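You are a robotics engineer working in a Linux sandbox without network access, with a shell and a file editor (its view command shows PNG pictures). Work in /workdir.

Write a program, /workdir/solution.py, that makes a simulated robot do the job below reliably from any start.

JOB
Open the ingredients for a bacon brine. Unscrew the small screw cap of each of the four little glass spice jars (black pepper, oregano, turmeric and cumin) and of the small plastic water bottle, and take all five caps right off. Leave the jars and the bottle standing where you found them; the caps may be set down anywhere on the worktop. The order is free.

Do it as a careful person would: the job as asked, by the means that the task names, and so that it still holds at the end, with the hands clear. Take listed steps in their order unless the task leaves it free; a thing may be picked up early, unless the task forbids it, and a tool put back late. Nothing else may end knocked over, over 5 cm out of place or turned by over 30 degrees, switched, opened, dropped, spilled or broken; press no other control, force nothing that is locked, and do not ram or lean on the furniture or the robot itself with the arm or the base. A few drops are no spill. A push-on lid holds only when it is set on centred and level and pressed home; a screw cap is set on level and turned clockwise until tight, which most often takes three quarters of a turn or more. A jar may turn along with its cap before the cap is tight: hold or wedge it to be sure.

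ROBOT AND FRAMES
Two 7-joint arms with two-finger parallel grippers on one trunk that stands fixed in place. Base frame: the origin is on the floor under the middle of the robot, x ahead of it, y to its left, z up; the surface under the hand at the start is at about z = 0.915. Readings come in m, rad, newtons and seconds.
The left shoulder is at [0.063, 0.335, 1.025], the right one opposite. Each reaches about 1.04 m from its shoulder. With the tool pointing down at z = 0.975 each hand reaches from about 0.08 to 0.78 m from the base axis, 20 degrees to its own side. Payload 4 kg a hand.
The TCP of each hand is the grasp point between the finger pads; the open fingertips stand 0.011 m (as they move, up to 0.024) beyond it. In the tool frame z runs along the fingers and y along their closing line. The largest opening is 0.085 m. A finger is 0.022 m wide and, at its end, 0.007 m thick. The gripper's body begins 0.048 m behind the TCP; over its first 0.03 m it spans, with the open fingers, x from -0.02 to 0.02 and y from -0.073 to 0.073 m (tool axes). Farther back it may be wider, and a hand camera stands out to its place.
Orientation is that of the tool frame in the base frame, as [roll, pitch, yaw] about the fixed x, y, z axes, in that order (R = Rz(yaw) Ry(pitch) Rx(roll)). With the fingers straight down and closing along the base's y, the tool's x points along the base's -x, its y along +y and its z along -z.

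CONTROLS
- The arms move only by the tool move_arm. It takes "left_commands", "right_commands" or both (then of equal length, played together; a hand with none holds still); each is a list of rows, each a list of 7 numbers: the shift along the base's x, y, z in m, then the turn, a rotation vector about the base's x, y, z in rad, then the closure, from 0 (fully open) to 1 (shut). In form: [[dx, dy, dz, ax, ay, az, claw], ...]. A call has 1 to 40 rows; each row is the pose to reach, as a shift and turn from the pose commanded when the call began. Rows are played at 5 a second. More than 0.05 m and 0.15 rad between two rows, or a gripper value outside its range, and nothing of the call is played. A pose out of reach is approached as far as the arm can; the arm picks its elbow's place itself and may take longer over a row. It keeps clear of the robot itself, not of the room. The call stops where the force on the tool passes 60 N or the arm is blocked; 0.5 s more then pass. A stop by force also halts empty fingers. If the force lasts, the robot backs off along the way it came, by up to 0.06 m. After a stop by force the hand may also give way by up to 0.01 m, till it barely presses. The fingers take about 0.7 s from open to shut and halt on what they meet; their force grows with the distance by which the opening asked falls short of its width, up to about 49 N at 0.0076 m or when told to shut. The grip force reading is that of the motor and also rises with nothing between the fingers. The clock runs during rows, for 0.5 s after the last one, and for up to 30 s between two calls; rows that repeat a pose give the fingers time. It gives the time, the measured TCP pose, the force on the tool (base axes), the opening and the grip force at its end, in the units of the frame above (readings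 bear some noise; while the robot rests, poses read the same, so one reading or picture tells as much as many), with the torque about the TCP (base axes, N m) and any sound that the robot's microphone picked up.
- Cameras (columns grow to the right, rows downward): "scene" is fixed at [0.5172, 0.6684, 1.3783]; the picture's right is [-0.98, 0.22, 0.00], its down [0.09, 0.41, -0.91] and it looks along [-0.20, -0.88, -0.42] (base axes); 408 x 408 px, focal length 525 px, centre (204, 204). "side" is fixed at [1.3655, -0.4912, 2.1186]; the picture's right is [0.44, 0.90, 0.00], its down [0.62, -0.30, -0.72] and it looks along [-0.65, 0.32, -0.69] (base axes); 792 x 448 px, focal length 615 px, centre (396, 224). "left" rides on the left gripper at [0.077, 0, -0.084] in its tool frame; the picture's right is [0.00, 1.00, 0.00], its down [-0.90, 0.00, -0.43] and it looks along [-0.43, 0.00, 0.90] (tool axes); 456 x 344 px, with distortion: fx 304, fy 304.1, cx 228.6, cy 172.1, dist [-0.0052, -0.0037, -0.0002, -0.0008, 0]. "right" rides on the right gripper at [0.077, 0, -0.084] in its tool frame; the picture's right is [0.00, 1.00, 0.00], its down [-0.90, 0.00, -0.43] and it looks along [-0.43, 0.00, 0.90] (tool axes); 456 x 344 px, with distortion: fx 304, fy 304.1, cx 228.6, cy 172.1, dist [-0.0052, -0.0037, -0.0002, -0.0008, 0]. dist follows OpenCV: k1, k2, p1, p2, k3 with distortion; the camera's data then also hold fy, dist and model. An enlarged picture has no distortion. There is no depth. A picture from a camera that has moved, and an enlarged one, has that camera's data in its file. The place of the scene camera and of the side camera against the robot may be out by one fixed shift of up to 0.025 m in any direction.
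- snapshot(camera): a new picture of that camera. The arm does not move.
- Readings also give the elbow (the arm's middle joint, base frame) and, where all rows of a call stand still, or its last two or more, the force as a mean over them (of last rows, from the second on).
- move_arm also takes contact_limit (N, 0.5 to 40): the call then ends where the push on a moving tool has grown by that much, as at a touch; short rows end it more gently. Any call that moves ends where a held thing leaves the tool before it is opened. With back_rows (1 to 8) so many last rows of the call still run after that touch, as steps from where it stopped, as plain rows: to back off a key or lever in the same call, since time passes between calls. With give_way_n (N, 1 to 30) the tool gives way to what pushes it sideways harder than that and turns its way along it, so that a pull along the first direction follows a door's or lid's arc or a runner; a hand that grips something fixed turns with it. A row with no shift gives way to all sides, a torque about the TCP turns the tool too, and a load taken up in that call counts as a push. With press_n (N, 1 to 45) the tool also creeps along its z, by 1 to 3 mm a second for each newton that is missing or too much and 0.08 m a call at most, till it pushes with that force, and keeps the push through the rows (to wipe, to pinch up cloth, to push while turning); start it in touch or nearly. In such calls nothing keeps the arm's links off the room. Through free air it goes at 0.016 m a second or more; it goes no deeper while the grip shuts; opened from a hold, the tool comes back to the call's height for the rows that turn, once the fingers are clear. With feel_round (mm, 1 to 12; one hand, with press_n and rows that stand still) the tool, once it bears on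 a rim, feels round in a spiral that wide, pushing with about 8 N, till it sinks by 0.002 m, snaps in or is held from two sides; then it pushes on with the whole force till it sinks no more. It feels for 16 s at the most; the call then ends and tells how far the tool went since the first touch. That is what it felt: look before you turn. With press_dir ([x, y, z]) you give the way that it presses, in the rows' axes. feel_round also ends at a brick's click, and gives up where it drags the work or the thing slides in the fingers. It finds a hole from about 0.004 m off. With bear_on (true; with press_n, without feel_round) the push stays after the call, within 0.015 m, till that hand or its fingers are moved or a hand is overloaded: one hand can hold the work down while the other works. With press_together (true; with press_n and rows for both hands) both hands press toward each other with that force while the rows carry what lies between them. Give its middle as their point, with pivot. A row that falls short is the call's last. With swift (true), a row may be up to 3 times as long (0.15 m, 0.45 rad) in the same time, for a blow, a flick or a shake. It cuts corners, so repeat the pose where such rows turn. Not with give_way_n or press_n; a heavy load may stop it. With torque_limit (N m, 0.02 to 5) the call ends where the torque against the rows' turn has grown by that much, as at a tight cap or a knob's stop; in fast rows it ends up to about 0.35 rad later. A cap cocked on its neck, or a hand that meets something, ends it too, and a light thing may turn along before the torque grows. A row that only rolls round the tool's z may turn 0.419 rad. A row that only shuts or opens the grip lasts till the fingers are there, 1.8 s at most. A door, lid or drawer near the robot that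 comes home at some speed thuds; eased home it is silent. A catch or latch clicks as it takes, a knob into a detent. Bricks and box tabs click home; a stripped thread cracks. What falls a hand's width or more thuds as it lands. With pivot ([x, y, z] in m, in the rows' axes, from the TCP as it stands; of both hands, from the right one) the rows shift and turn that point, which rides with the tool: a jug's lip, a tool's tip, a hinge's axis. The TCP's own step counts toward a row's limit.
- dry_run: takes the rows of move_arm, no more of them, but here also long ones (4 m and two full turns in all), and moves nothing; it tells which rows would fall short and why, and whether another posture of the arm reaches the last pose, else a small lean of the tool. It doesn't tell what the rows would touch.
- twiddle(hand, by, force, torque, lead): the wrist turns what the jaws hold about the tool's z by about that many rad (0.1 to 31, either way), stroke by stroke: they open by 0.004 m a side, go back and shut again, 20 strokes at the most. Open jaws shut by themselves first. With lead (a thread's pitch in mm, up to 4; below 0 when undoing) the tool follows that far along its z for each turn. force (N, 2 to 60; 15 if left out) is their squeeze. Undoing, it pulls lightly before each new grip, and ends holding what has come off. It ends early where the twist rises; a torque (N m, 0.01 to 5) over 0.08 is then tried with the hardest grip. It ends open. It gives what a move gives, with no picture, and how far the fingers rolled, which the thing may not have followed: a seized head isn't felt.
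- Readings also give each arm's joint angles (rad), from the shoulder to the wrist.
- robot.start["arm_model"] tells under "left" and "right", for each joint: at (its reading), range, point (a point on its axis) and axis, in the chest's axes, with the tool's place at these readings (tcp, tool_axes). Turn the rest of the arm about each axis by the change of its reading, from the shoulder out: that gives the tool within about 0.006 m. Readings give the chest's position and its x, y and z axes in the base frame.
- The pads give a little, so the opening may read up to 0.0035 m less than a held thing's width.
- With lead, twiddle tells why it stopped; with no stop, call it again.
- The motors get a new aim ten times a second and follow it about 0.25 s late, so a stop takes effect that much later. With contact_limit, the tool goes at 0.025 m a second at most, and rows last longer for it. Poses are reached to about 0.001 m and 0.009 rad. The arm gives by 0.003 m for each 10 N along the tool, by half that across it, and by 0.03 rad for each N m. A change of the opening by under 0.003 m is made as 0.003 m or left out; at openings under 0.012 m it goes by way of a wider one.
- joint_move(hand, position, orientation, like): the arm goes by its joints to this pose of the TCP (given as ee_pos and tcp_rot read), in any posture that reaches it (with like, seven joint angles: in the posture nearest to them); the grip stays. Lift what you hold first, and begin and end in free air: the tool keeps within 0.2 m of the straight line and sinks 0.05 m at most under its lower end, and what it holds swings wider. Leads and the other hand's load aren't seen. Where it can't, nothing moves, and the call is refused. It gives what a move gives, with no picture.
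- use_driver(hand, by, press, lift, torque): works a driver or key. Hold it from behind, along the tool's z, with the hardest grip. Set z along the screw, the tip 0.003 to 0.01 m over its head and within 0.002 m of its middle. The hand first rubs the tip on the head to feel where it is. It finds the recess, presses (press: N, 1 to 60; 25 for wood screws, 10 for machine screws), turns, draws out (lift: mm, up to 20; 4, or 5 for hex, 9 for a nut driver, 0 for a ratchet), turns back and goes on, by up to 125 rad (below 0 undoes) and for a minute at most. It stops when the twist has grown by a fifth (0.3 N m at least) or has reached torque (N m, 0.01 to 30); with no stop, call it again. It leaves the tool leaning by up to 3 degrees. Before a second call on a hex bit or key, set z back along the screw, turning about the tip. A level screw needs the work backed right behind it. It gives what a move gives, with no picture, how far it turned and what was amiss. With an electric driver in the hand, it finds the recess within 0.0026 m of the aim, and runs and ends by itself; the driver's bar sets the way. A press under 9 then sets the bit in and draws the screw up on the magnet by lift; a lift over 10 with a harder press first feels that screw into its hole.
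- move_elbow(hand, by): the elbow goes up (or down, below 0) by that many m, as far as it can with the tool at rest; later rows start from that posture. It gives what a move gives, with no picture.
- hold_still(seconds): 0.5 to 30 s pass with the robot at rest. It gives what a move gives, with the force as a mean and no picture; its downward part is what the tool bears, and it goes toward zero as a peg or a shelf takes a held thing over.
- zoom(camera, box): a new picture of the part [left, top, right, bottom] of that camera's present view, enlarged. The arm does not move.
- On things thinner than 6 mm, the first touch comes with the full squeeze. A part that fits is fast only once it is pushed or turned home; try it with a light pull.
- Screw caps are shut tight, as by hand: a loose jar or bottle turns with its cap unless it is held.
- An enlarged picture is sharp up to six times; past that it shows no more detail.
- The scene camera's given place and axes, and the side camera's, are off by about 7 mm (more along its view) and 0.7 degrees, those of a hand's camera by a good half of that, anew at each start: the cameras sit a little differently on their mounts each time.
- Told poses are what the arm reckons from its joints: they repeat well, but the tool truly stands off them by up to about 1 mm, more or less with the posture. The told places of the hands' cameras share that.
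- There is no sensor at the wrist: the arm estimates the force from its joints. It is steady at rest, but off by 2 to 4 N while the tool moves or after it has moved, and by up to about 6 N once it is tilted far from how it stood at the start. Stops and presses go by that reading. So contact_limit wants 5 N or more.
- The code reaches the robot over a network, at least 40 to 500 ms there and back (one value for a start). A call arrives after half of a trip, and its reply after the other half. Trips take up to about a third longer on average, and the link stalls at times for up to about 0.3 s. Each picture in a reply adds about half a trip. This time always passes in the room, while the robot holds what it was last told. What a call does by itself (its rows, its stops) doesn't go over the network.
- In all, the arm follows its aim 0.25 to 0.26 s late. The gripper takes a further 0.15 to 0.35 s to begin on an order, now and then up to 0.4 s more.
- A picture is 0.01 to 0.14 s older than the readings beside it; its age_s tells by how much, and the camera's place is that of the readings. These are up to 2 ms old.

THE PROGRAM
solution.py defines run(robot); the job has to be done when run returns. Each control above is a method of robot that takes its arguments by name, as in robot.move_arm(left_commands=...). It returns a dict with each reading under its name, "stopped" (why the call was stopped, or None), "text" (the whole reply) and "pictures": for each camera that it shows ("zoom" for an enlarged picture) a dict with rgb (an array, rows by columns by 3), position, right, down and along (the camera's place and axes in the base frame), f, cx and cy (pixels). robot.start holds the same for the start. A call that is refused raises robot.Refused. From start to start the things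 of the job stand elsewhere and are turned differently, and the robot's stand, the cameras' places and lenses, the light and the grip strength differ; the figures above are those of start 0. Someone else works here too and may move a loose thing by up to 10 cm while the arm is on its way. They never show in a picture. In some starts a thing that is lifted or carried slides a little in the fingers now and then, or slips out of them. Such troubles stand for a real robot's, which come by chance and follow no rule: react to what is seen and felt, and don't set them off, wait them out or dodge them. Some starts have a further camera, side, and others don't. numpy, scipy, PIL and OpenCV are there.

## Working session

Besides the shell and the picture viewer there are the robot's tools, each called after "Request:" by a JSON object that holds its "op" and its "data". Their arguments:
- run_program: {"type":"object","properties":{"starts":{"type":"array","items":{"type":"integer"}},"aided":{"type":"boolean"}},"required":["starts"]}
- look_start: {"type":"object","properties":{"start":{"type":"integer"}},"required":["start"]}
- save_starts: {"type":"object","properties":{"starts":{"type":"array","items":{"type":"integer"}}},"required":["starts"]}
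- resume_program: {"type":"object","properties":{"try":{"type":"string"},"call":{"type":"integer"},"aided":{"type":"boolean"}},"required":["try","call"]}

Start 0 reads:
time_s: 0.0
left_ee_pos: [0.3566, 0.12, 1.2391]
left_tcp_rot: [3.141, 0.0, -3.141]
left_wrist_force: [0.0, 0.0, 0.0]
left_moment: [0.0, 0.0, 0.0]
left_gripper_width: 0.0853
left_gripper_force: 0.0
left_joint angles: [0.51, 0.168, -0.138, 1.051, 0.024, 1.923, 2.505]
left_elbow: [0.123, 0.3008, 1.44]
right_ee_pos: [0.3502, -0.1381, 1.239]
right_tcp_rot: [3.142, 0.0, 3.14]
right_wrist_force: [0.0, 0.0, 0.0]
right_moment: [0.0, 0.0, 0.0]
right_gripper_width: 0.0853
right_gripper_force: 0.1
right_joint angles: [0.531, 0.126, -0.061, 1.101, 0.009, 1.915, 2.552]
right_elbow: [0.1081, -0.3078, 1.4419]
chest position: [0.0002, 0.0001, 1.0247]
chest axes: [[1.0, -0.0002, 0.0], [0.0002, 1.0, 0.0], [0.0, 0.0, 1.0]]
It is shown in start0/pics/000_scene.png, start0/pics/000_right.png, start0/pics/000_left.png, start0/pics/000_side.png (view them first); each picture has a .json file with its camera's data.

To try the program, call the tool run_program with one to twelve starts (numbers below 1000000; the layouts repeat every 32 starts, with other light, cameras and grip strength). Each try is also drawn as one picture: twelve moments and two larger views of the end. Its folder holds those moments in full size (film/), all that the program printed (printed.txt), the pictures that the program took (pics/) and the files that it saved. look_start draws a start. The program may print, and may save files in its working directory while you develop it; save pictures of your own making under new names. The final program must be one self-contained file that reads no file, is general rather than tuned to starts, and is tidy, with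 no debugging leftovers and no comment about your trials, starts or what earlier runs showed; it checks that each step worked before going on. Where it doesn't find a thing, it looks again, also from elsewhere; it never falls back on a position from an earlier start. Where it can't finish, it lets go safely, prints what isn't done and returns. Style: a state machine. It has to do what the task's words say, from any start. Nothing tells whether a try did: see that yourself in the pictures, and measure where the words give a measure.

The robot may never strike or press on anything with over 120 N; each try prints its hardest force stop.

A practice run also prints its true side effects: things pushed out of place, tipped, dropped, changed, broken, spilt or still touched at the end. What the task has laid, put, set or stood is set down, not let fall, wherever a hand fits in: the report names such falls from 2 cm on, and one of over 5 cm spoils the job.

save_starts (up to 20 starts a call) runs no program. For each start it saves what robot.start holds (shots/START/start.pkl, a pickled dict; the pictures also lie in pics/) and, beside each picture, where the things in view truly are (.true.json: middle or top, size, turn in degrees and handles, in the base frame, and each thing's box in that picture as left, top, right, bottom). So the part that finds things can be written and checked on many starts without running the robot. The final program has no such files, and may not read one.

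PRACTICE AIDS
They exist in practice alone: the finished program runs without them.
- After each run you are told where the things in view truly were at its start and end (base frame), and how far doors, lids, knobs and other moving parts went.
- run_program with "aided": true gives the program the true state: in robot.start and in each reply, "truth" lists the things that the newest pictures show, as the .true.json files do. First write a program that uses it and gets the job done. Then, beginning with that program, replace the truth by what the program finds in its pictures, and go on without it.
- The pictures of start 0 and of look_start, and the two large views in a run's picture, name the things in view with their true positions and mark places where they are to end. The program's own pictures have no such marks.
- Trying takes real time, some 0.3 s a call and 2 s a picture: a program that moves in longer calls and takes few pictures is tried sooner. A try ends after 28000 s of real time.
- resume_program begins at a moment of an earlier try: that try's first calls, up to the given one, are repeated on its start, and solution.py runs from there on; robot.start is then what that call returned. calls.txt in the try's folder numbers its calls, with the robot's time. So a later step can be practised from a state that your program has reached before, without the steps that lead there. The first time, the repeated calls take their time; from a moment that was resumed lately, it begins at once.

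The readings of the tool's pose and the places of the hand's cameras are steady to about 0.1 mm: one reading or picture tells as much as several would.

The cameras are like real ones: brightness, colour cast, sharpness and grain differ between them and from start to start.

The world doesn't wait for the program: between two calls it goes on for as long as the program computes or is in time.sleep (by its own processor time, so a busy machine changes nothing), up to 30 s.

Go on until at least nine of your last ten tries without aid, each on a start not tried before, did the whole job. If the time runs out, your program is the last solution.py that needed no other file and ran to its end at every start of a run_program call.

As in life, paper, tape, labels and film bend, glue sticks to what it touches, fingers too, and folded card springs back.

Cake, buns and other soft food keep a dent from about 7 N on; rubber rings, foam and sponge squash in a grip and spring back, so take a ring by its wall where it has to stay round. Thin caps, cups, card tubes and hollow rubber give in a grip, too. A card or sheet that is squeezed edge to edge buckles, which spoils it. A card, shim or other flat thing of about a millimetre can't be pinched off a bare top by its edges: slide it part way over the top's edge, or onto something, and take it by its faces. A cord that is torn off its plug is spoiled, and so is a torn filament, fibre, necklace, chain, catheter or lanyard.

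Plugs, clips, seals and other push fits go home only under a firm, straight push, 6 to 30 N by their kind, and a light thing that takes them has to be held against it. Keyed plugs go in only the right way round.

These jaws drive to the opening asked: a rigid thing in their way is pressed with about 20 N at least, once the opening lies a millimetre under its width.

```bash
cd /workdir; ls -laR . | head -60; for f in start0/pics/*.json; do echo $f; cat $f; echo; done; python3 -V; nproc; free -g
```

```text
.:
total 16
drwxr-xr-x  4 agent agent 4096 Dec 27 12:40 .
drwxr-xr-x 22 root  root  4096 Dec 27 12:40 ..
drwxr-xr-x  2 agent agent 4096 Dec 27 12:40 pics
drwxr-xr-x  3 agent agent 4096 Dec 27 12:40 start0

./pics:
total 8
drwxr-xr-x 2 agent agent 4096 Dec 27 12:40 .
drwxr-xr-x 4 agent agent 4096 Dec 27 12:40 ..

./start0:
total 12
drwxr-xr-x 3 agent agent 4096 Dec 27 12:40 .
drwxr-xr-x 4 agent agent 4096 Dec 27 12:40 ..
drwxr-xr-x 2 agent agent 4096 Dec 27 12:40 pics

./start0/pics:
total 1180
drwxr-xr-x 2 agent agent   4096 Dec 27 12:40 .
drwxr-xr-x 3 agent agent   4096 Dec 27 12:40 ..
-rw-r--r-- 1 agent agent    276 Jan  1  1970 000_left.json
-rw-r--r-- 1 agent agent 210101 Jan  1  1970 000_left.png
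-rw-r--r-- 1 agent agent    272 Jan  1  1970 000_right.json
-rw-r--r-- 1 agent agent 237778 Jan  1  1970 000_right.png
-rw-r--r-- 1 agent agent    198 Jan  1  1970 000_scene.json
-rw-r--r-- 1 agent agent 270193 Jan  1  1970 000_scene.png
-rw-r--r-- 1 agent agent    198 Jan  1  1970 000_side.json
-rw-r--r-- 1 agent agent 457851 Jan  1  1970 000_side.png
start0/pics/000_left.json
{"position": [0.2801, 0.1203, 1.3227], "right": [0.0007, 1.0, 0.0005], "down": [0.9029, -0.0008, 0.4299], "along": [0.4299, 0.0001, -0.9029], "f": 304.0, "cx": 228.6, "cy": 172.1, "fy": 304.1, "dist": [-0.0052, -0.0037, -0.0002, -0.0008, 0], "model": "radial", "age_s": 0.067}
start0/pics/000_right.json
{"position": [0.2737, -0.138, 1.3237], "right": [0.0009, 1.0, 0.0001], "down": [0.9028, -0.0009, 0.43], "along": [0.43, -0.0002, -0.9028], "f": 304.0, "cx": 228.6, "cy": 172.1, "fy": 304.1, "dist": [-0.0052, -0.0037, -0.0002, -0.0008, 0], "model": "radial", "age_s": 0.09}
start0/pics/000_scene.json
{"position": [0.5172, 0.6684, 1.3783], "right": [-0.9754, 0.2204, 0.0], "down": [0.0928, 0.4106, -0.9071], "along": [-0.1999, -0.8848, -0.4209], "f": 524.7, "cx": 204.0, "cy": 204.0, "age_s": 0.089}
start0/pics/000_side.json
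{"position": [1.3655, -0.4912, 2.1186], "right": [0.4403, 0.8978, 0.0], "down": [0.6212, -0.3046, -0.7221], "along": [-0.6483, 0.3179, -0.6918], "f": 615.4, "cx": 396.0, "cy": 224.0, "age_s": 0.068}
Python 3.13.15
2
               total        used        free      shared  buff/cache   available
Mem:               3           0           3           0           0           3
Swap:              0           0           0
```

View /workdir/start0/pics/000_scene.png

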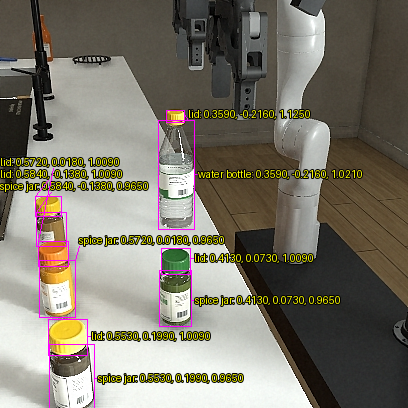

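View /workdir/start0/pics/000_right.png

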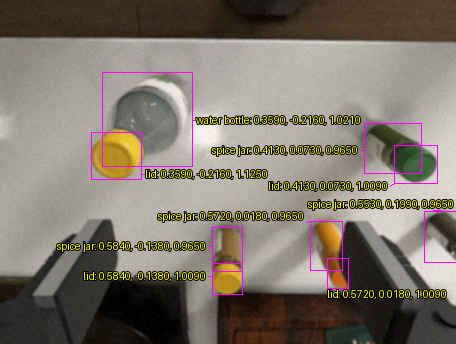

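View /workdir/start0/pics/000_left.png

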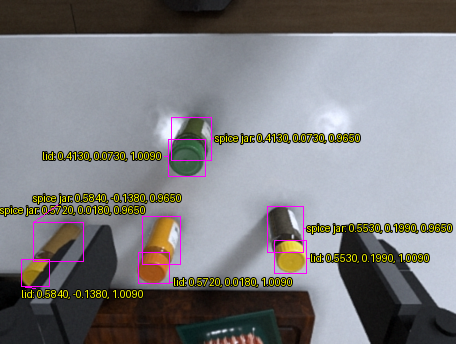

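View /workdir/start0/pics/000_side.png

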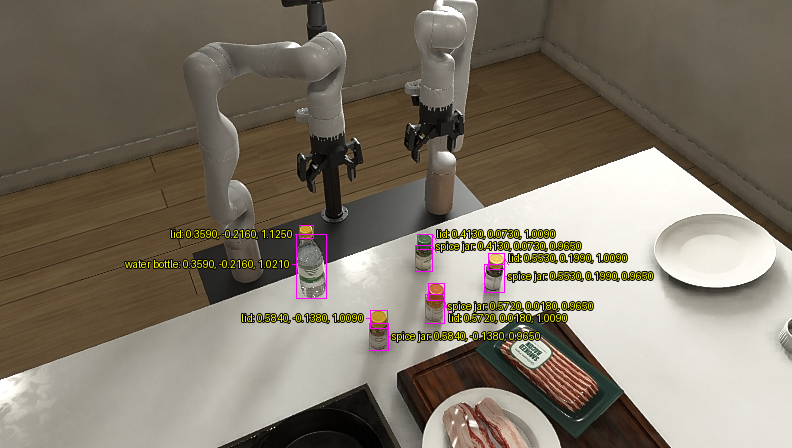

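Request:
{"op": "save_starts", "data": {"starts": [0,1,2,3,4,5,6,7,8,9,10,11,12,13,14,15,16,17,18,19]}}

```text
shots/0: start.pkl, pics/000_scene.true.json, pics/000_right.true.json, pics/000_left.true.json, pics/000_side.true.json
shots/1: start.pkl, pics/000_scene.true.json, pics/000_right.true.json, pics/000_left.true.json, pics/000_side.true.json
shots/2: start.pkl, pics/000_scene.true.json, pics/000_right.true.json, pics/000_left.true.json, pics/000_side.true.json
shots/3: start.pkl, pics/000_scene.true.json, pics/000_right.true.json, pics/000_left.true.json, pics/000_side.true.json
shots/4: start.pkl, pics/000_scene.true.json, pics/000_right.true.json, pics/000_left.true.json, pics/000_side.true.json
shots/5: start.pkl, pics/000_scene.true.json, pics/000_right.true.json, pics/000_left.true.json, pics/000_side.true.json
shots/6: start.pkl, pics/000_scene.true.json, pics/000_right.true.json, pics/000_left.true.json, pics/000_side.true.json
shots/7: start.pkl, pics/000_scene.true.json, pics/000_right.true.json, pics/000_left.true.json, pics/000_side.true.json
shots/8: start.pkl, pics/000_scene.true.json, pics/000_right.true.json, pics/000_left.true.json, pics/000_side.true.json
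shots/9: start.pkl, pics/000_scene.true.json, pics/000_right.true.json, pics/000_left.true.json, pics/000_side.true.json
shots/10: start.pkl, pics/000_scene.true.json, pics/000_right.true.json, pics/000_left.true.json, pics/000_side.true.json
shots/11: start.pkl, pics/000_scene.true.json, pics/000_right.true.json, pics/000_left.true.json, pics/000_side.true.json
shots/12: start.pkl, pics/000_scene.true.json, pics/000_right.true.json, pics/000_left.true.json, pics/000_side.true.json
shots/13: start.pkl, pics/000_scene.true.json, pics/000_right.true.json, pics/000_left.true.json, pics/000_side.true.json
shots/14: start.pkl, pics/000_scene.true.json, pics/000_right.true.json, pics/000_left.true.json, pics/000_side.true.json
shots/15: start.pkl, pics/000_scene.true.json, pics/000_right.true.json, pics/000_left.true.json, pics/000_side.true.json
shots/16: start.pkl, pics/000_scene.true.json, pics/000_right.true.json, pics/000_left.true.json, pics/000_side.true.json
shots/17: start.pkl, pics/000_scene.true.json, pics/000_right.true.json, pics/000_left.true.json, pics/000_side.true.json
shots/18: start.pkl, pics/000_scene.true.json, pics/000_right.true.json, pics/000_left.true.json, pics/000_side.true.json
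shots/19: start.pkl, pics/000_scene.true.json, pics/000_right.true.json, pics/000_left.true.json, pics/000_side.true.json
```

```bash
cd /workdir; ls shots/0 shots/0/pics; cat shots/0/pics/000_side.true.json; echo; python3 -c "
import pickle, numpy as np
d=pickle.load(open('shots/0/start.pkl','rb'))
for k,v in d.items():
    if k=='pictures':
        for c,p in v.items():
            print(c,{a:(b if a!='rgb' else b.shape) for a,b in p.items()})
    else: print(k,':',v)
"; pip list 2>/dev/null
```

```text
shots/0:
pics
start.pkl

shots/0/pics:
000_left.json
000_left.png
000_left.true.json
000_right.json
000_right.png
000_right.true.json
000_scene.json
000_scene.png
000_scene.true.json
000_side.json
000_side.png
000_side.true.json
{"time_s": 0.0, "things": [{"name": "spice jar", "centre": [0.572, 0.018, 0.965], "size": [0.043, 0.043, 0.1], "yaw": 99.0, "tilt": 0, "foot_top_z": [0.915, 1.015], "box": [425, 294, 444, 323]}, {"name": "spice jar", "centre": [0.553, 0.199, 0.965], "size": [0.043, 0.043, 0.1], "yaw": 115.0, "tilt": 0, "foot_top_z": [0.915, 1.015], "box": [484, 264, 504, 292]}, {"name": "spice jar", "centre": [0.413, 0.073, 0.965], "size": [0.043, 0.043, 0.1], "yaw": 102.0, "tilt": 0, "foot_top_z": [0.915, 1.015], "box": [415, 245, 432, 271]}, {"name": "spice jar", "centre": [0.584, -0.138, 0.965], "size": [0.043, 0.043, 0.1], "yaw": 63.0, "tilt": 0, "foot_top_z": [0.915, 1.015], "box": [369, 323, 388, 350]}, {"name": "water bottle", "centre": [0.359, -0.216, 1.021], "size": [0.064, 0.064, 0.213], "yaw": 74.0, "tilt": 0, "foot_top_z": [0.915, 1.128], "box": [296, 234, 326, 298]}, {"name": "lid", "centre": [0.359, -0.216, 1.125], "size": [0.032, 0.032, 0.013], "yaw": 74.0, "tilt": 0, "foot_top_z": [1.118, 1.131], "box": [299, 225, 313, 238]}, {"name": "lid", "centre":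 [0.413, 0.073, 1.009], "size": [0.039, 0.039, 0.018], "yaw": 102.0, "tilt": 0, "foot_top_z": [1.0, 1.018], "box": [417, 234, 432, 249]}, {"name": "lid", "centre": [0.553, 0.199, 1.009], "size": [0.039, 0.039, 0.018], "yaw": 115.0, "tilt": 0, "foot_top_z": [1.0, 1.018], "box": [488, 253, 504, 269]}, {"name": "lid", "centre": [0.584, -0.138, 1.009], "size": [0.039, 0.039, 0.018], "yaw": 63.0, "tilt": 0, "foot_top_z": [1.0, 1.018], "box": [370, 310, 387, 328]}, {"name": "lid", "centre": [0.572, 0.018, 1.009], "size": [0.039, 0.039, 0.018], "yaw": 99.0, "tilt": 0, "foot_top_z": [1.0, 1.018], "box": [428, 283, 444, 300]}]}
stopped : None
text : time_s: 0.0
left_ee_pos: [0.3566, 0.12, 1.2391]
left_tcp_rot: [3.141, 0.0, -3.141]
left_wrist_force: [0.0, 0.0, 0.0]
left_moment: [0.0, 0.0, 0.0]
left_gripper_width: 0.0853
left_gripper_force: 0.0
left_joint angles: [0.51, 0.168, -0.138, 1.051, 0.024, 1.923, 2.505]
left_elbow: [0.123, 0.3008, 1.44]
right_ee_pos: [0.3502, -0.1381, 1.239]
right_tcp_rot: [3.142, 0.0, 3.14]
right_wrist_force: [0.0, 0.0, 0.0]
right_moment: [0.0, 0.0, 0.0]
right_gripper_width: 0.0853
right_gripper_force: 0.1
right_joint angles: [0.531, 0.126, -0.061, 1.101, 0.009, 1.915, 2.552]
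right_elbow: [0.1081, -0.3078, 1.4419]
chest position: [0.0002, 0.0001, 1.0247]
chest axes: [[1.0, -0.0002, 0.0], [0.0002, 1.0, 0.0], [0.0, 0.0, 1.0]]
time_s : 0.0
left_ee_pos : [0.3566, 0.12, 1.2391]
left_tcp_rot : [3.141, 0.0, -3.141]
left_wrist_force : [0.0, 0.0, 0.0]
left_moment : [0.0, 0.0, 0.0]
left_gripper_width : 0.0853
left_gripper_force : 0.0
left_joint angles : [0.51, 0.168, -0.138, 1.051, 0.024, 1.923, 2.505]
left_elbow : [0.123, 0.3008, 1.44]
right_ee_pos : [0.3502, -0.1381, 1.239]
right_tcp_rot : [3.142, 0.0, 3.14]
right_wrist_force : [0.0, 0.0, 0.0]
right_moment : [0.0, 0.0, 0.0]
right_gripper_width : 0.0853
right_gripper_force : 0.1
right_joint angles : [0.531, 0.126, -0.061, 1.101, 0.009, 1.915, 2.552]
right_elbow : [0.1081, -0.3078, 1.4419]
chest position : [0.0002, 0.0001, 1.0247]
chest axes : [[1.0, -0.0002, 0.0], [0.0002, 1.0, 0.0], [0.0, 0.0, 1.0]]
scene {'position': array([0.5172, 0.6684, 1.3783]), 'right': array([-0.9754,  0.2204,  0.    ]), 'down': array([ 0.0928,  0.4106, -0.9071]), 'along': array([-0.1999, -0.8848, -0.4209]), 'f': 524.7, 'cx': 204.0, 'cy': 204.0, 'age_s': 0.089, 'rgb': (408, 408, 3)}
right {'position': array([ 0.2737, -0.138 ,  1.3237]), 'right': array([9.e-04, 1.e+00, 1.e-04]), 'down': array([ 9.028e-01, -9.000e-04,  4.300e-01]), 'along': array([ 4.300e-01, -2.000e-04, -9.028e-01]), 'f': 304.0, 'cx': 228.6, 'cy': 172.1, 'fy': 304.1, 'dist': array([-0.0052, -0.0037, -0.0002, -0.0008,  0.    ]), 'model': 'radial', 'age_s': 0.09, 'rgb': (344, 456, 3)}
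left {'position': array([0.2801, 0.1203, 1.3227]), 'right': array([7.e-04, 1.e+00, 5.e-04]), 'down': array([ 9.029e-01, -8.000e-04,  4.299e-01]), 'along': array([ 4.299e-01,  1.000e-04, -9.029e-01]), 'f': 304.0, 'cx': 228.6, 'cy': 172.1, 'fy': 304.1, 'dist': array([-0.0052, -0.0037, -0.0002, -0.0008,  0.    ]), 'model': 'radial', 'age_s': 0.067, 'rgb': (344, 456, 3)}
side {'position': array([ 1.3655, -0.4912,  2.1186]), 'right': array([0.4403, 0.8978, 0.    ]), 'down': array([ 0.6212, -0.3046, -0.7221]), 'along': array([-0.6483,  0.3179, -0.6918]), 'f': 615.4, 'cx': 396.0, 'cy': 224.0, 'age_s': 0.068, 'rgb': (448, 792, 3)}
arm_model : {'left': {'at': [0.50999, 0.16825, -0.13718, 1.05104, 0.02443, 1.92353, 2.5049], 'range': [[-3.05433, 3.05433], [-2.19911, 2.19911], [-3.05433, 3.05433], [0.03491, 2.53073], [-3.05433, 3.05433], [-2.04204, 2.04204], [-3.05433, 3.05433]], 'point': [[0.06, 0.33, -0.1284], [0.0626, 0.3347, 0.0], [0.0965, 0.3231, 0.2074], [0.1234, 0.3008, 0.415], [0.2768, 0.1794, 0.4872], [0.3566, 0.1201, 0.5238], [0.3565, 0.12, 0.3563]], 'axis': [[0.0, 0.0, -1.0], [0.4881, 0.8728, 0.0], [0.1461, -0.0817, 0.9859], [0.6013, 0.7987, -0.0229], [0.7544, -0.558, 0.3457], [0.5946, 0.804, 0.0], [0.0003, -0.0001, -1.0]], 'slides': [False, False, False, False, False, False, False], 'tcp': [0.3566, 0.12, 0.2143], 'tool_axes': [[-1.0, 0.0002, -0.0003], [0.0002, 1.0, -0.0001], [0.0003, -0.0001, -1.0]]}, 'right': {'at': [0.53093, 0.12601, -0.06178, 1.1006, 0.00873, 1.91532, 2.55132], 'range': [[-3.05433, 3.05433], [-2.19911, 2.19911], [-3.05433, 3.05433], [0.03491, 2.53073], [-3.05433, 3.05433], [-2.04204, 2.04204], [-3.05433, 3.05433]], 'point': [[0.06, -0.33, -0.1284], [0.0627, -0.3346, 0.0], [0.0888, -0.3267, 0.2087], [0.108, -0.3081, 0.4175], [0.2675, -0.1937, 0.4879],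 [0.3503, -0.1381, 0.5236], [0.3502, -0.1381, 0.3562]], 'axis': [[0.0, 0.0, 1.0], [-0.5063, 0.8624, 0.0], [-0.1084, -0.0637, -0.9921], [-0.5581, 0.8297, 0.0078], [-0.7825, -0.5232, -0.3376], [-0.5557, 0.8314, -0.0004], [0.0, 0.0005, 1.0]], 'slides': [False, False, False, False, False, False, False], 'tcp': [0.3502, -0.1381, 0.2141], 'tool_axes': [[-1.0, 0.001, 0.0], [0.001, 1.0, -0.0005], [0.0, -0.0005, -1.0]]}}
```

Request:
{"op": "save_starts", "data": {"starts": [20,21,22,23,24,25,26,27,28,29,30,31]}}

```text
shots/20: start.pkl, pics/000_scene.true.json, pics/000_right.true.json, pics/000_left.true.json, pics/000_side.true.json
shots/21: start.pkl, pics/000_scene.true.json, pics/000_right.true.json, pics/000_left.true.json, pics/000_side.true.json
shots/22: start.pkl, pics/000_scene.true.json, pics/000_right.true.json, pics/000_left.true.json, pics/000_side.true.json
shots/23: start.pkl, pics/000_scene.true.json, pics/000_right.true.json, pics/000_left.true.json, pics/000_side.true.json
shots/24: start.pkl, pics/000_scene.true.json, pics/000_right.true.json, pics/000_left.true.json, pics/000_side.true.json
shots/25: start.pkl, pics/000_scene.true.json, pics/000_right.true.json, pics/000_left.true.json, pics/000_side.true.json
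shots/26: start.pkl, pics/000_scene.true.json, pics/000_right.true.json, pics/000_left.true.json, pics/000_side.true.json
shots/27: start.pkl, pics/000_scene.true.json, pics/000_right.true.json, pics/000_left.true.json, pics/000_side.true.json
shots/28: start.pkl, pics/000_scene.true.json, pics/000_right.true.json, pics/000_left.true.json, pics/000_side.true.json
shots/29: start.pkl, pics/000_scene.true.json, pics/000_right.true.json, pics/000_left.true.json, pics/000_side.true.json
shots/30: start.pkl, pics/000_scene.true.json, pics/000_right.true.json, pics/000_left.true.json, pics/000_side.true.json
shots/31: start.pkl, pics/000_scene.true.json, pics/000_right.true.json, pics/000_left.true.json, pics/000_side.true.json
```

```bash
cd /workdir; mkdir -p dev; cat > dev/lay.py <<'E'
import json,pickle,numpy as np,glob
for s in range(32):
    d=pickle.load(open(f'shots/{s}/start.pkl','rb'))
    th={}
    for f in glob.glob(f'shots/{s}/pics/*.true.json'):
        for t in json.load(open(f))['things']:
            th[(t['name'],tuple(t['centre']))]=t
    J=[t for t in th.values() if t['name']=='spice jar']
    B=[t for t in th.values() if t['name']=='water bottle']
    P=np.array([t['centre'][:2] for t in J+B])
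    D=np.linalg.norm(P[:,None]-P[None],axis=2)+np.eye(len(P))*9
    print(s,list(d['pictures']),'J',[t['centre'][:2] for t in J],'B',[t['centre'][:2] for t in B],'dmin %.3f'%D.min(), 'dB %.3f'%D[-1].min(),set(tuple(t['size']+t['foot_top_z']) for t in th.values()) if s<3 else set(t['foot_top_z'][1] for t in th.values()), set(t['name'] for t in th.values())-{'spice jar','lid','water bottle'})
    print('   ',d['left_ee_pos'],d['right_ee_pos'],d['chest position'],d['left_tcp_rot'], d['pictures']['scene']['position'])
E
python3 dev/lay.py; python3 -c "import cv2, scipy, numpy; print(cv2.__version__, scipy.__version__, numpy.__version__)"; python3 -c "import matplotlib" ; python3 -c "import mujoco"
```

```text
0 ['scene', 'right', 'left', 'side'] J [[0.572, 0.018], [0.553, 0.199], [0.413, 0.073], [0.584, -0.138]] B [[0.359, -0.216]] dmin 0.156 dB 0.238 {(0.032, 0.032, 0.013, 1.118, 1.131), (0.039, 0.039, 0.018, 1.0, 1.018), (0.043, 0.043, 0.1, 0.915, 1.015), (0.064, 0.064, 0.213, 0.915, 1.128)} set()
    [0.3566, 0.12, 1.2391] [0.3502, -0.1381, 1.239] [0.0002, 0.0001, 1.0247] [3.141, 0.0, -3.141] [0.5172 0.6684 1.3783]
1 ['scene', 'right', 'left', 'side'] J [[0.504, -0.006], [0.467, 0.33], [0.387, 0.213], [0.32, -0.126]] B [[0.514, -0.259]] dmin 0.142 dB 0.235 {(0.032, 0.032, 0.013, 1.118, 1.131), (0.039, 0.039, 0.018, 1.0, 1.018), (0.043, 0.043, 0.1, 0.915, 1.015), (0.064, 0.064, 0.213, 0.915, 1.128)} set()
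    [0.3304, 0.1798, 1.2388] [0.3652, -0.0903, 1.2397] [0.0001, 0.0, 1.025] [-3.142, 0.0, -3.141] [0.5667 0.7779 1.364 ]
2 ['scene', 'right', 'left', 'side'] J [[0.644, -0.048], [0.594, 0.296], [0.548, 0.084], [0.602, -0.166]] B [[0.662, -0.264]] dmin 0.115 dB 0.115 {(0.032, 0.032, 0.013, 1.118, 1.131), (0.039, 0.039, 0.018, 1.0, 1.018), (0.043, 0.043, 0.1, 0.915, 1.015), (0.064, 0.064, 0.213, 0.915, 1.128)} set()
    [0.3442, 0.1505, 1.2395] [0.3254, -0.1885, 1.2394] [0.0, -0.0, 1.0248] [-3.141, 0.0, 3.138] [0.0673 0.6469 1.2739]
3 ['scene', 'right', 'left', 'side'] J [[0.37, -0.058], [0.38, 0.169], [0.469, 0.082], [0.561, -0.125]] B [[0.496, -0.311]] dmin 0.124 dB 0.197 {1.131, 1.015, 1.018, 1.128} set()
    [0.3628, 0.098, 1.2392] [0.3118, -0.2103, 1.2389] [-0.0001, 0.0, 1.0249] [-3.141, 0.0, 3.138] [0.2174 0.6684 1.3124]
4 ['scene', 'right', 'left', 'side'] J [[0.631, -0.057], [0.432, 0.176], [0.604, 0.07], [0.591, -0.27]] B [[0.53, -0.379]] dmin 0.125 dB 0.125 {1.131, 1.015, 1.018, 1.128} set()
    [0.3708, 0.0661, 1.2394] [0.3138, -0.2077, 1.2389] [0.0, -0.0001, 1.0249] [3.142, 0.004, -3.142] [0.2281 0.6777 1.3071]
5 ['scene', 'right', 'left', 'side'] J [[0.553, 0.003], [0.424, 0.34], [0.429, 0.086], [0.419, -0.218]] B [[0.611, -0.399]] dmin 0.149 dB 0.264 {1.131, 1.015, 1.018, 1.128} set()
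    [0.3527, 0.1342, 1.2384] [0.3206, -0.1973, 1.2387] [0.0001, -0.0002, 1.0249] [3.14, 0.0, -3.138] [ 0.6118 -0.8923  1.2761]
6 ['scene', 'right', 'left', 'side'] J [[0.468, -0.046], [0.586, 0.172], [0.365, 0.117], [0.38, -0.077]] B [[0.545, -0.289]] dmin 0.093 dB 0.255 {1.131, 1.015, 1.018, 1.128} set()
    [0.3586, 0.1143, 1.2389] [0.3503, -0.1373, 1.2387] [-0.0001, 0.0, 1.0248] [3.14, 0.002, 3.138] [ 0.1231 -0.7459  1.3847]
7 ['scene', 'right', 'left', 'side'] J [[0.41, -0.06], [0.377, 0.237], [0.42, 0.129], [0.374, -0.237]] B [[0.567, -0.4]] dmin 0.116 dB 0.253 {1.131, 1.015, 1.018, 1.128} set()
    [0.3721, 0.0551, 1.2389] [0.3348, -0.1718, 1.2397] [0.0002, 0.0, 1.025] [-3.141, 0.0, 3.141] [ 0.0284 -0.8405  1.3442]
8 ['scene', 'right', 'left', 'side'] J [[0.43, -0.027], [0.395, 0.23], [0.443, 0.093], [0.511, -0.198]] B [[0.558, -0.309]] dmin 0.121 dB 0.121 {1.131, 1.015, 1.018, 1.128} set()
    [0.3572, 0.1186, 1.2594] [0.3191, -0.1994, 1.2391] [-0.0001, 0.0002, 1.0249] [-3.141, 0.0, -3.142] [0.8374 0.5572 1.3694]
9 ['scene', 'right', 'left', 'side'] J [[0.489, 0.044], [0.558, 0.419], [0.478, 0.169], [0.376, -0.112]] B [[0.399, -0.335]] dmin 0.125 dB 0.224 {1.131, 1.015, 1.018, 1.128} set()
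    [0.3327, 0.1755, 1.2391] [0.3568, -0.118, 1.2389] [0.0001, 0.0, 1.0247] [-3.142, 0.0, -3.141] [0.1415 0.8744 1.2507]
10 ['scene', 'right', 'left', 'side'] J [[0.544, 0.02], [0.584, 0.184], [0.453, 0.119], [0.434, -0.198]] B [[0.647, -0.348]] dmin 0.134 dB 0.261 {1.131, 1.015, 1.018, 1.128} set()
    [0.3548, 0.124, 1.2393] [0.335, -0.1704, 1.239] [0.0, 0.0001, 1.0248] [-3.142, 0.002, -3.142] [ 0.0533 -0.01    1.4935]
11 ['scene', 'right', 'left', 'side'] J [[0.467, 0.023], [0.476, 0.318], [0.532, 0.185], [0.581, -0.176]] B [[0.552, -0.358]] dmin 0.144 dB 0.184 {1.131, 1.015, 1.018, 1.128} set()
    [0.3433, 0.1529, 1.2394] [0.3308, -0.1799, 1.2388] [-0.0, -0.0, 1.0246] [-3.141, 0.0, 3.14] [0.6001 0.7545 1.3284]
12 ['scene', 'right', 'left', 'side'] J [[0.498, -0.082], [0.559, 0.116], [0.586, 0.043], [0.613, -0.192]] B [[0.584, -0.377]] dmin 0.078 dB 0.187 {1.131, 1.015, 1.018, 1.128} set()
    [0.3645, 0.0933, 1.2387] [0.3212, -0.1955, 1.2391] [0.0, 0.0, 1.0248] [3.14, -0.002, 3.14] [ 0.228  -0.831   1.3181]
13 ['scene', 'right', 'left', 'side'] J [[0.455, -0.053], [0.456, 0.298], [0.551, 0.189], [0.524, -0.201]] B [[0.585, -0.322]] dmin 0.136 dB 0.136 {1.131, 1.015, 1.018, 1.128} set()
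    [0.3527, 0.1304, 1.2393] [0.3422, -0.1552, 1.2395] [0.0001, 0.0, 1.0247] [3.142, 0.0, 3.14] [0.1227 0.7305 1.2896]
14 ['scene', 'right', 'left', 'side'] J [[0.634, -0.082], [0.418, 0.268], [0.486, 0.097], [0.545, -0.166]] B [[0.574, -0.347]] dmin 0.122 dB 0.183 {1.131, 1.015, 1.018, 1.128} set()
    [0.3568, 0.1198, 1.264] [0.3203, -0.1972, 1.2391] [-0.0, 0.0003, 1.0246] [-3.141, 0.0, 3.142] [ 0.07   -1.1623  1.3731]
15 ['scene', 'right', 'left', 'side'] J [[0.619, -0.026], [0.664, 0.257], [0.643, 0.042], [0.561, -0.137]] B [[0.622, -0.249]] dmin 0.072 dB 0.128 {1.131, 1.015, 1.018, 1.128} set()
    [0.3595, 0.1109, 1.2392] [0.3498, -0.1393, 1.2388] [-0.0001, -0.0, 1.0249] [-3.142, 0.0, 3.14] [ 0.1223 -0.626   1.3094]
16 ['scene', 'right', 'left', 'side'] J [[0.429, 0.002], [0.32, 0.293], [0.492, 0.121], [0.49, -0.189]] B [[0.427, -0.395]] dmin 0.135 dB 0.215 {1.131, 1.015, 1.018, 1.128} set()
    [0.3609, 0.1047, 1.2393] [0.3346, -0.1714, 1.2388] [0.0001, 0.0001, 1.0248] [3.141, 0.0, 3.142] [ 0.0383 -0.0137  1.4729]
17 ['scene', 'right', 'left', 'side'] J [[0.429, 0.1], [0.558, 0.367], [0.5, 0.257], [0.472, -0.142]] B [[0.608, -0.203]] dmin 0.124 dB 0.149 {1.131, 1.015, 1.018, 1.128} set()
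    [0.3024, 0.2242, 1.2388] [0.3675, -0.0801, 1.2391] [0.0001, 0.0, 1.0247] [3.142, 0.0, 3.142] [ 0.352  -0.6707  1.4066]
18 ['scene', 'right', 'left', 'side'] J [[0.343, -0.025], [0.419, 0.278], [0.324, 0.112], [0.403, -0.177]] B [[0.418, -0.396]] dmin 0.138 dB 0.220 {1.131, 1.015, 1.018, 1.128} set()
    [0.3562, 0.1219, 1.239] [0.3208, -0.1965, 1.239] [-0.0001, 0.0001, 1.0248] [-3.142, 0.0, 3.142] [ 0.1729 -1.2029  1.4408]
19 ['scene', 'right', 'left', 'side'] J [[0.682, 0.049], [0.539, 0.357], [0.677, 0.206], [0.657, -0.04]] B [[0.611, -0.259]] dmin 0.092 dB 0.224 {1.131, 1.015, 1.018, 1.128} set()
    [0.3373, 0.1672, 1.239] [0.3504, -0.1373, 1.2388] [-0.0002, -0.0002, 1.0248] [3.141, 0.0, -3.141] [0.3868 0.7949 1.339 ]
20 ['scene', 'right', 'left', 'side'] J [[0.599, 0.032], [0.51, 0.312], [0.584, 0.141], [0.597, -0.136]] B [[0.439, -0.256]] dmin 0.110 dB 0.198 {1.131, 1.015, 1.018, 1.128} set()
    [0.3519, 0.1335, 1.2392] [0.3448, -0.1503, 1.2388] [-0.0002, -0.0001, 1.0248] [-3.142, 0.0, -3.141] [0.8149 0.6566 1.3454]
21 ['scene', 'right', 'left', 'side'] J [[0.375, 0.011], [0.597, 0.229], [0.519, 0.202], [0.462, -0.089]] B [[0.546, -0.252]] dmin 0.083 dB 0.183 {1.131, 1.015, 1.018, 1.128} set()
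    [0.3251, 0.19, 1.2391] [0.3536, -0.1283, 1.239] [-0.0002, -0.0002, 1.0248] [-3.142, 0.0, 3.141] [-0.6389  1.6567  1.6537]
22 ['scene', 'right', 'left', 'side'] J [[0.554, -0.065], [0.651, 0.265], [0.544, 0.19], [0.444, -0.127]] B [[0.466, -0.245]] dmin 0.120 dB 0.120 {1.131, 1.015, 1.018, 1.128} set()
    [0.3432, 0.1542, 1.2392] [0.3503, -0.1362, 1.2394] [0.0001, -0.0001, 1.0248] [-3.141, 0.0, -3.142] [ 0.2516 -0.693   1.4317]
23 ['scene', 'right', 'left', 'side'] J [[0.516, 0.002], [0.418, 0.268], [0.474, 0.169], [0.581, -0.171]] B [[0.39, -0.318]] dmin 0.114 dB 0.241 {1.131, 1.015, 1.018, 1.128} set()
    [0.3575, 0.1166, 1.2388] [0.3528, -0.1319, 1.2392] [-0.0001, 0.0001, 1.0248] [-3.141, 0.0, 3.14] [ 0.3278 -1.1184  1.4639]
24 ['scene', 'right', 'left', 'side'] J [[0.485, -0.009], [0.602, 0.145], [0.678, 0.103], [0.57, -0.078]] B [[0.456, -0.098]] dmin 0.087 dB 0.094 {1.131, 1.015, 1.018, 1.128} set()
    [0.3452, 0.1498, 1.239] [0.3489, -0.1393, 1.2395] [-0.0001, 0.0001, 1.0249] [3.142, 0.0, -3.14] [0.8705 0.556  1.3038]
25 ['scene', 'right', 'left', 'side'] J [[0.619, 0.013], [0.624, 0.322], [0.689, 0.099], [0.622, -0.216]] B [[0.67, -0.304]] dmin 0.100 dB 0.100 {1.131, 1.015, 1.018, 1.128} set()
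    [0.3532, 0.1309, 1.239] [0.327, -0.1849, 1.2393] [-0.0002, -0.0001, 1.0246] [3.14, -0.002, -3.14] [0.5035 0.7823 1.3539]
26 ['scene', 'right', 'left', 'side'] J [[0.584, -0.088], [0.673, 0.242], [0.52, 0.126], [0.683, -0.242]] B [[0.582, -0.429]] dmin 0.183 dB 0.213 {1.131, 1.015, 1.018, 1.128} set()
    [0.3524, 0.1325, 1.2392] [0.3147, -0.2064, 1.2389] [-0.0, -0.0, 1.0249] [3.142, 0.002, 3.141] [ 0.785  -0.8513  1.3215]
27 ['scene', 'right', 'left', 'side'] J [[0.55, -0.107], [0.397, 0.127], [0.631, 0.06], [0.384, -0.186]] B [[0.571, -0.323]] dmin 0.184 dB 0.217 {1.131, 1.015, 1.018, 1.128} set()
    [0.3591, 0.112, 1.2389] [0.3216, -0.1959, 1.2594] [0.0, -0.0001, 1.0249] [3.142, 0.0, -3.141] [0.5757 0.6636 1.252 ]
28 ['scene', 'right', 'left', 'side'] J [[0.469, -0.117], [0.431, 0.243], [0.615, 0.074], [0.548, -0.166]] B [[0.544, -0.342]] dmin 0.093 dB 0.176 {1.131, 1.015, 1.018, 1.128} set()
    [0.3668, 0.0833, 1.2391] [0.3379, -0.1661, 1.2386] [-0.0001, 0.0002, 1.0247] [-3.141, 0.0, -3.142] [ 0.1143 -0.7874  1.3444]
29 ['scene', 'right', 'left', 'side'] J [[0.435, -0.125], [0.564, 0.249], [0.603, 0.008], [0.595, -0.274]] B [[0.451, -0.398]] dmin 0.190 dB 0.190 {1.131, 1.015, 1.018, 1.128} set()
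    [0.3641, 0.0942, 1.2392] [0.3064, -0.2175, 1.2389] [-0.0001, 0.0001, 1.0248] [-3.142, 0.002, -3.141] [ 0.0446 -0.0177  1.4815]
30 ['scene', 'right', 'left', 'side'] J [[0.518, -0.027], [0.488, 0.235], [0.402, 0.145], [0.394, -0.208]] B [[0.574, -0.305]] dmin 0.124 dB 0.204 {1.131, 1.015, 1.018, 1.128} set()
    [0.3502, 0.1385, 1.2392] [0.3225, -0.1935, 1.239] [-0.0001, -0.0, 1.0249] [3.14, 0.0, -3.14] [0.857  0.5779 1.3049]
31 ['scene', 'right', 'left', 'side'] J [[0.413, -0.082], [0.56, 0.31], [0.447, 0.076], [0.639, -0.153]] B [[0.464, -0.22]] dmin 0.147 dB 0.147 {1.131, 1.015, 1.018, 1.128} set()
    [0.3472, 0.1463, 1.2391] [0.3314, -0.1785, 1.2392] [-0.0, -0.0001, 1.0246] [3.141, 0.001, -3.14] [-0.0112  1.0132  1.4658]
4.12.0 1.16.1 2.3.5Traceback (most recent call last):
  File "<string>", line 1, in <module>
    import matplotlib
ModuleNotFoundError: No module named 'matplotlib'
```

```bash
cd /workdir; cat > dev/mont.py <<'E'
import cv2,numpy as np,sys,pickle
def mont(ims,cols):
    h=max(i.shape[0] for i in ims);w=max(i.shape[1] for i in ims)
    rows=(len(ims)+cols-1)//cols
    M=np.zeros((rows*h,cols*w,3),np.uint8)
    for k,i in enumerate(ims): M[k//cols*h:k//cols*h+i.shape[0],k%cols*w:k%cols*w+i.shape[1]]=i
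    return M
if __name__=='__main__':
    for cam,ss,cols in (('side',[1,2,4,15,19,24],2),('left',range(1,13),4),('right',range(1,13),4),('scene',range(1,13),4)):
        ims=[]
        for s in ss:
            d=pickle.load(open(f'shots/{s}/start.pkl','rb'))
            im=d['pictures'][cam]['rgb'][:,:,::-1].copy()
            cv2.putText(im,str(s),(5,20),0,.7,(0,0,255),2);ims.append(im)
        cv2.imwrite(f'dev/m_{cam}.png',mont(ims,cols))
E
python3 dev/mont.py
```

```text
(no output)
```

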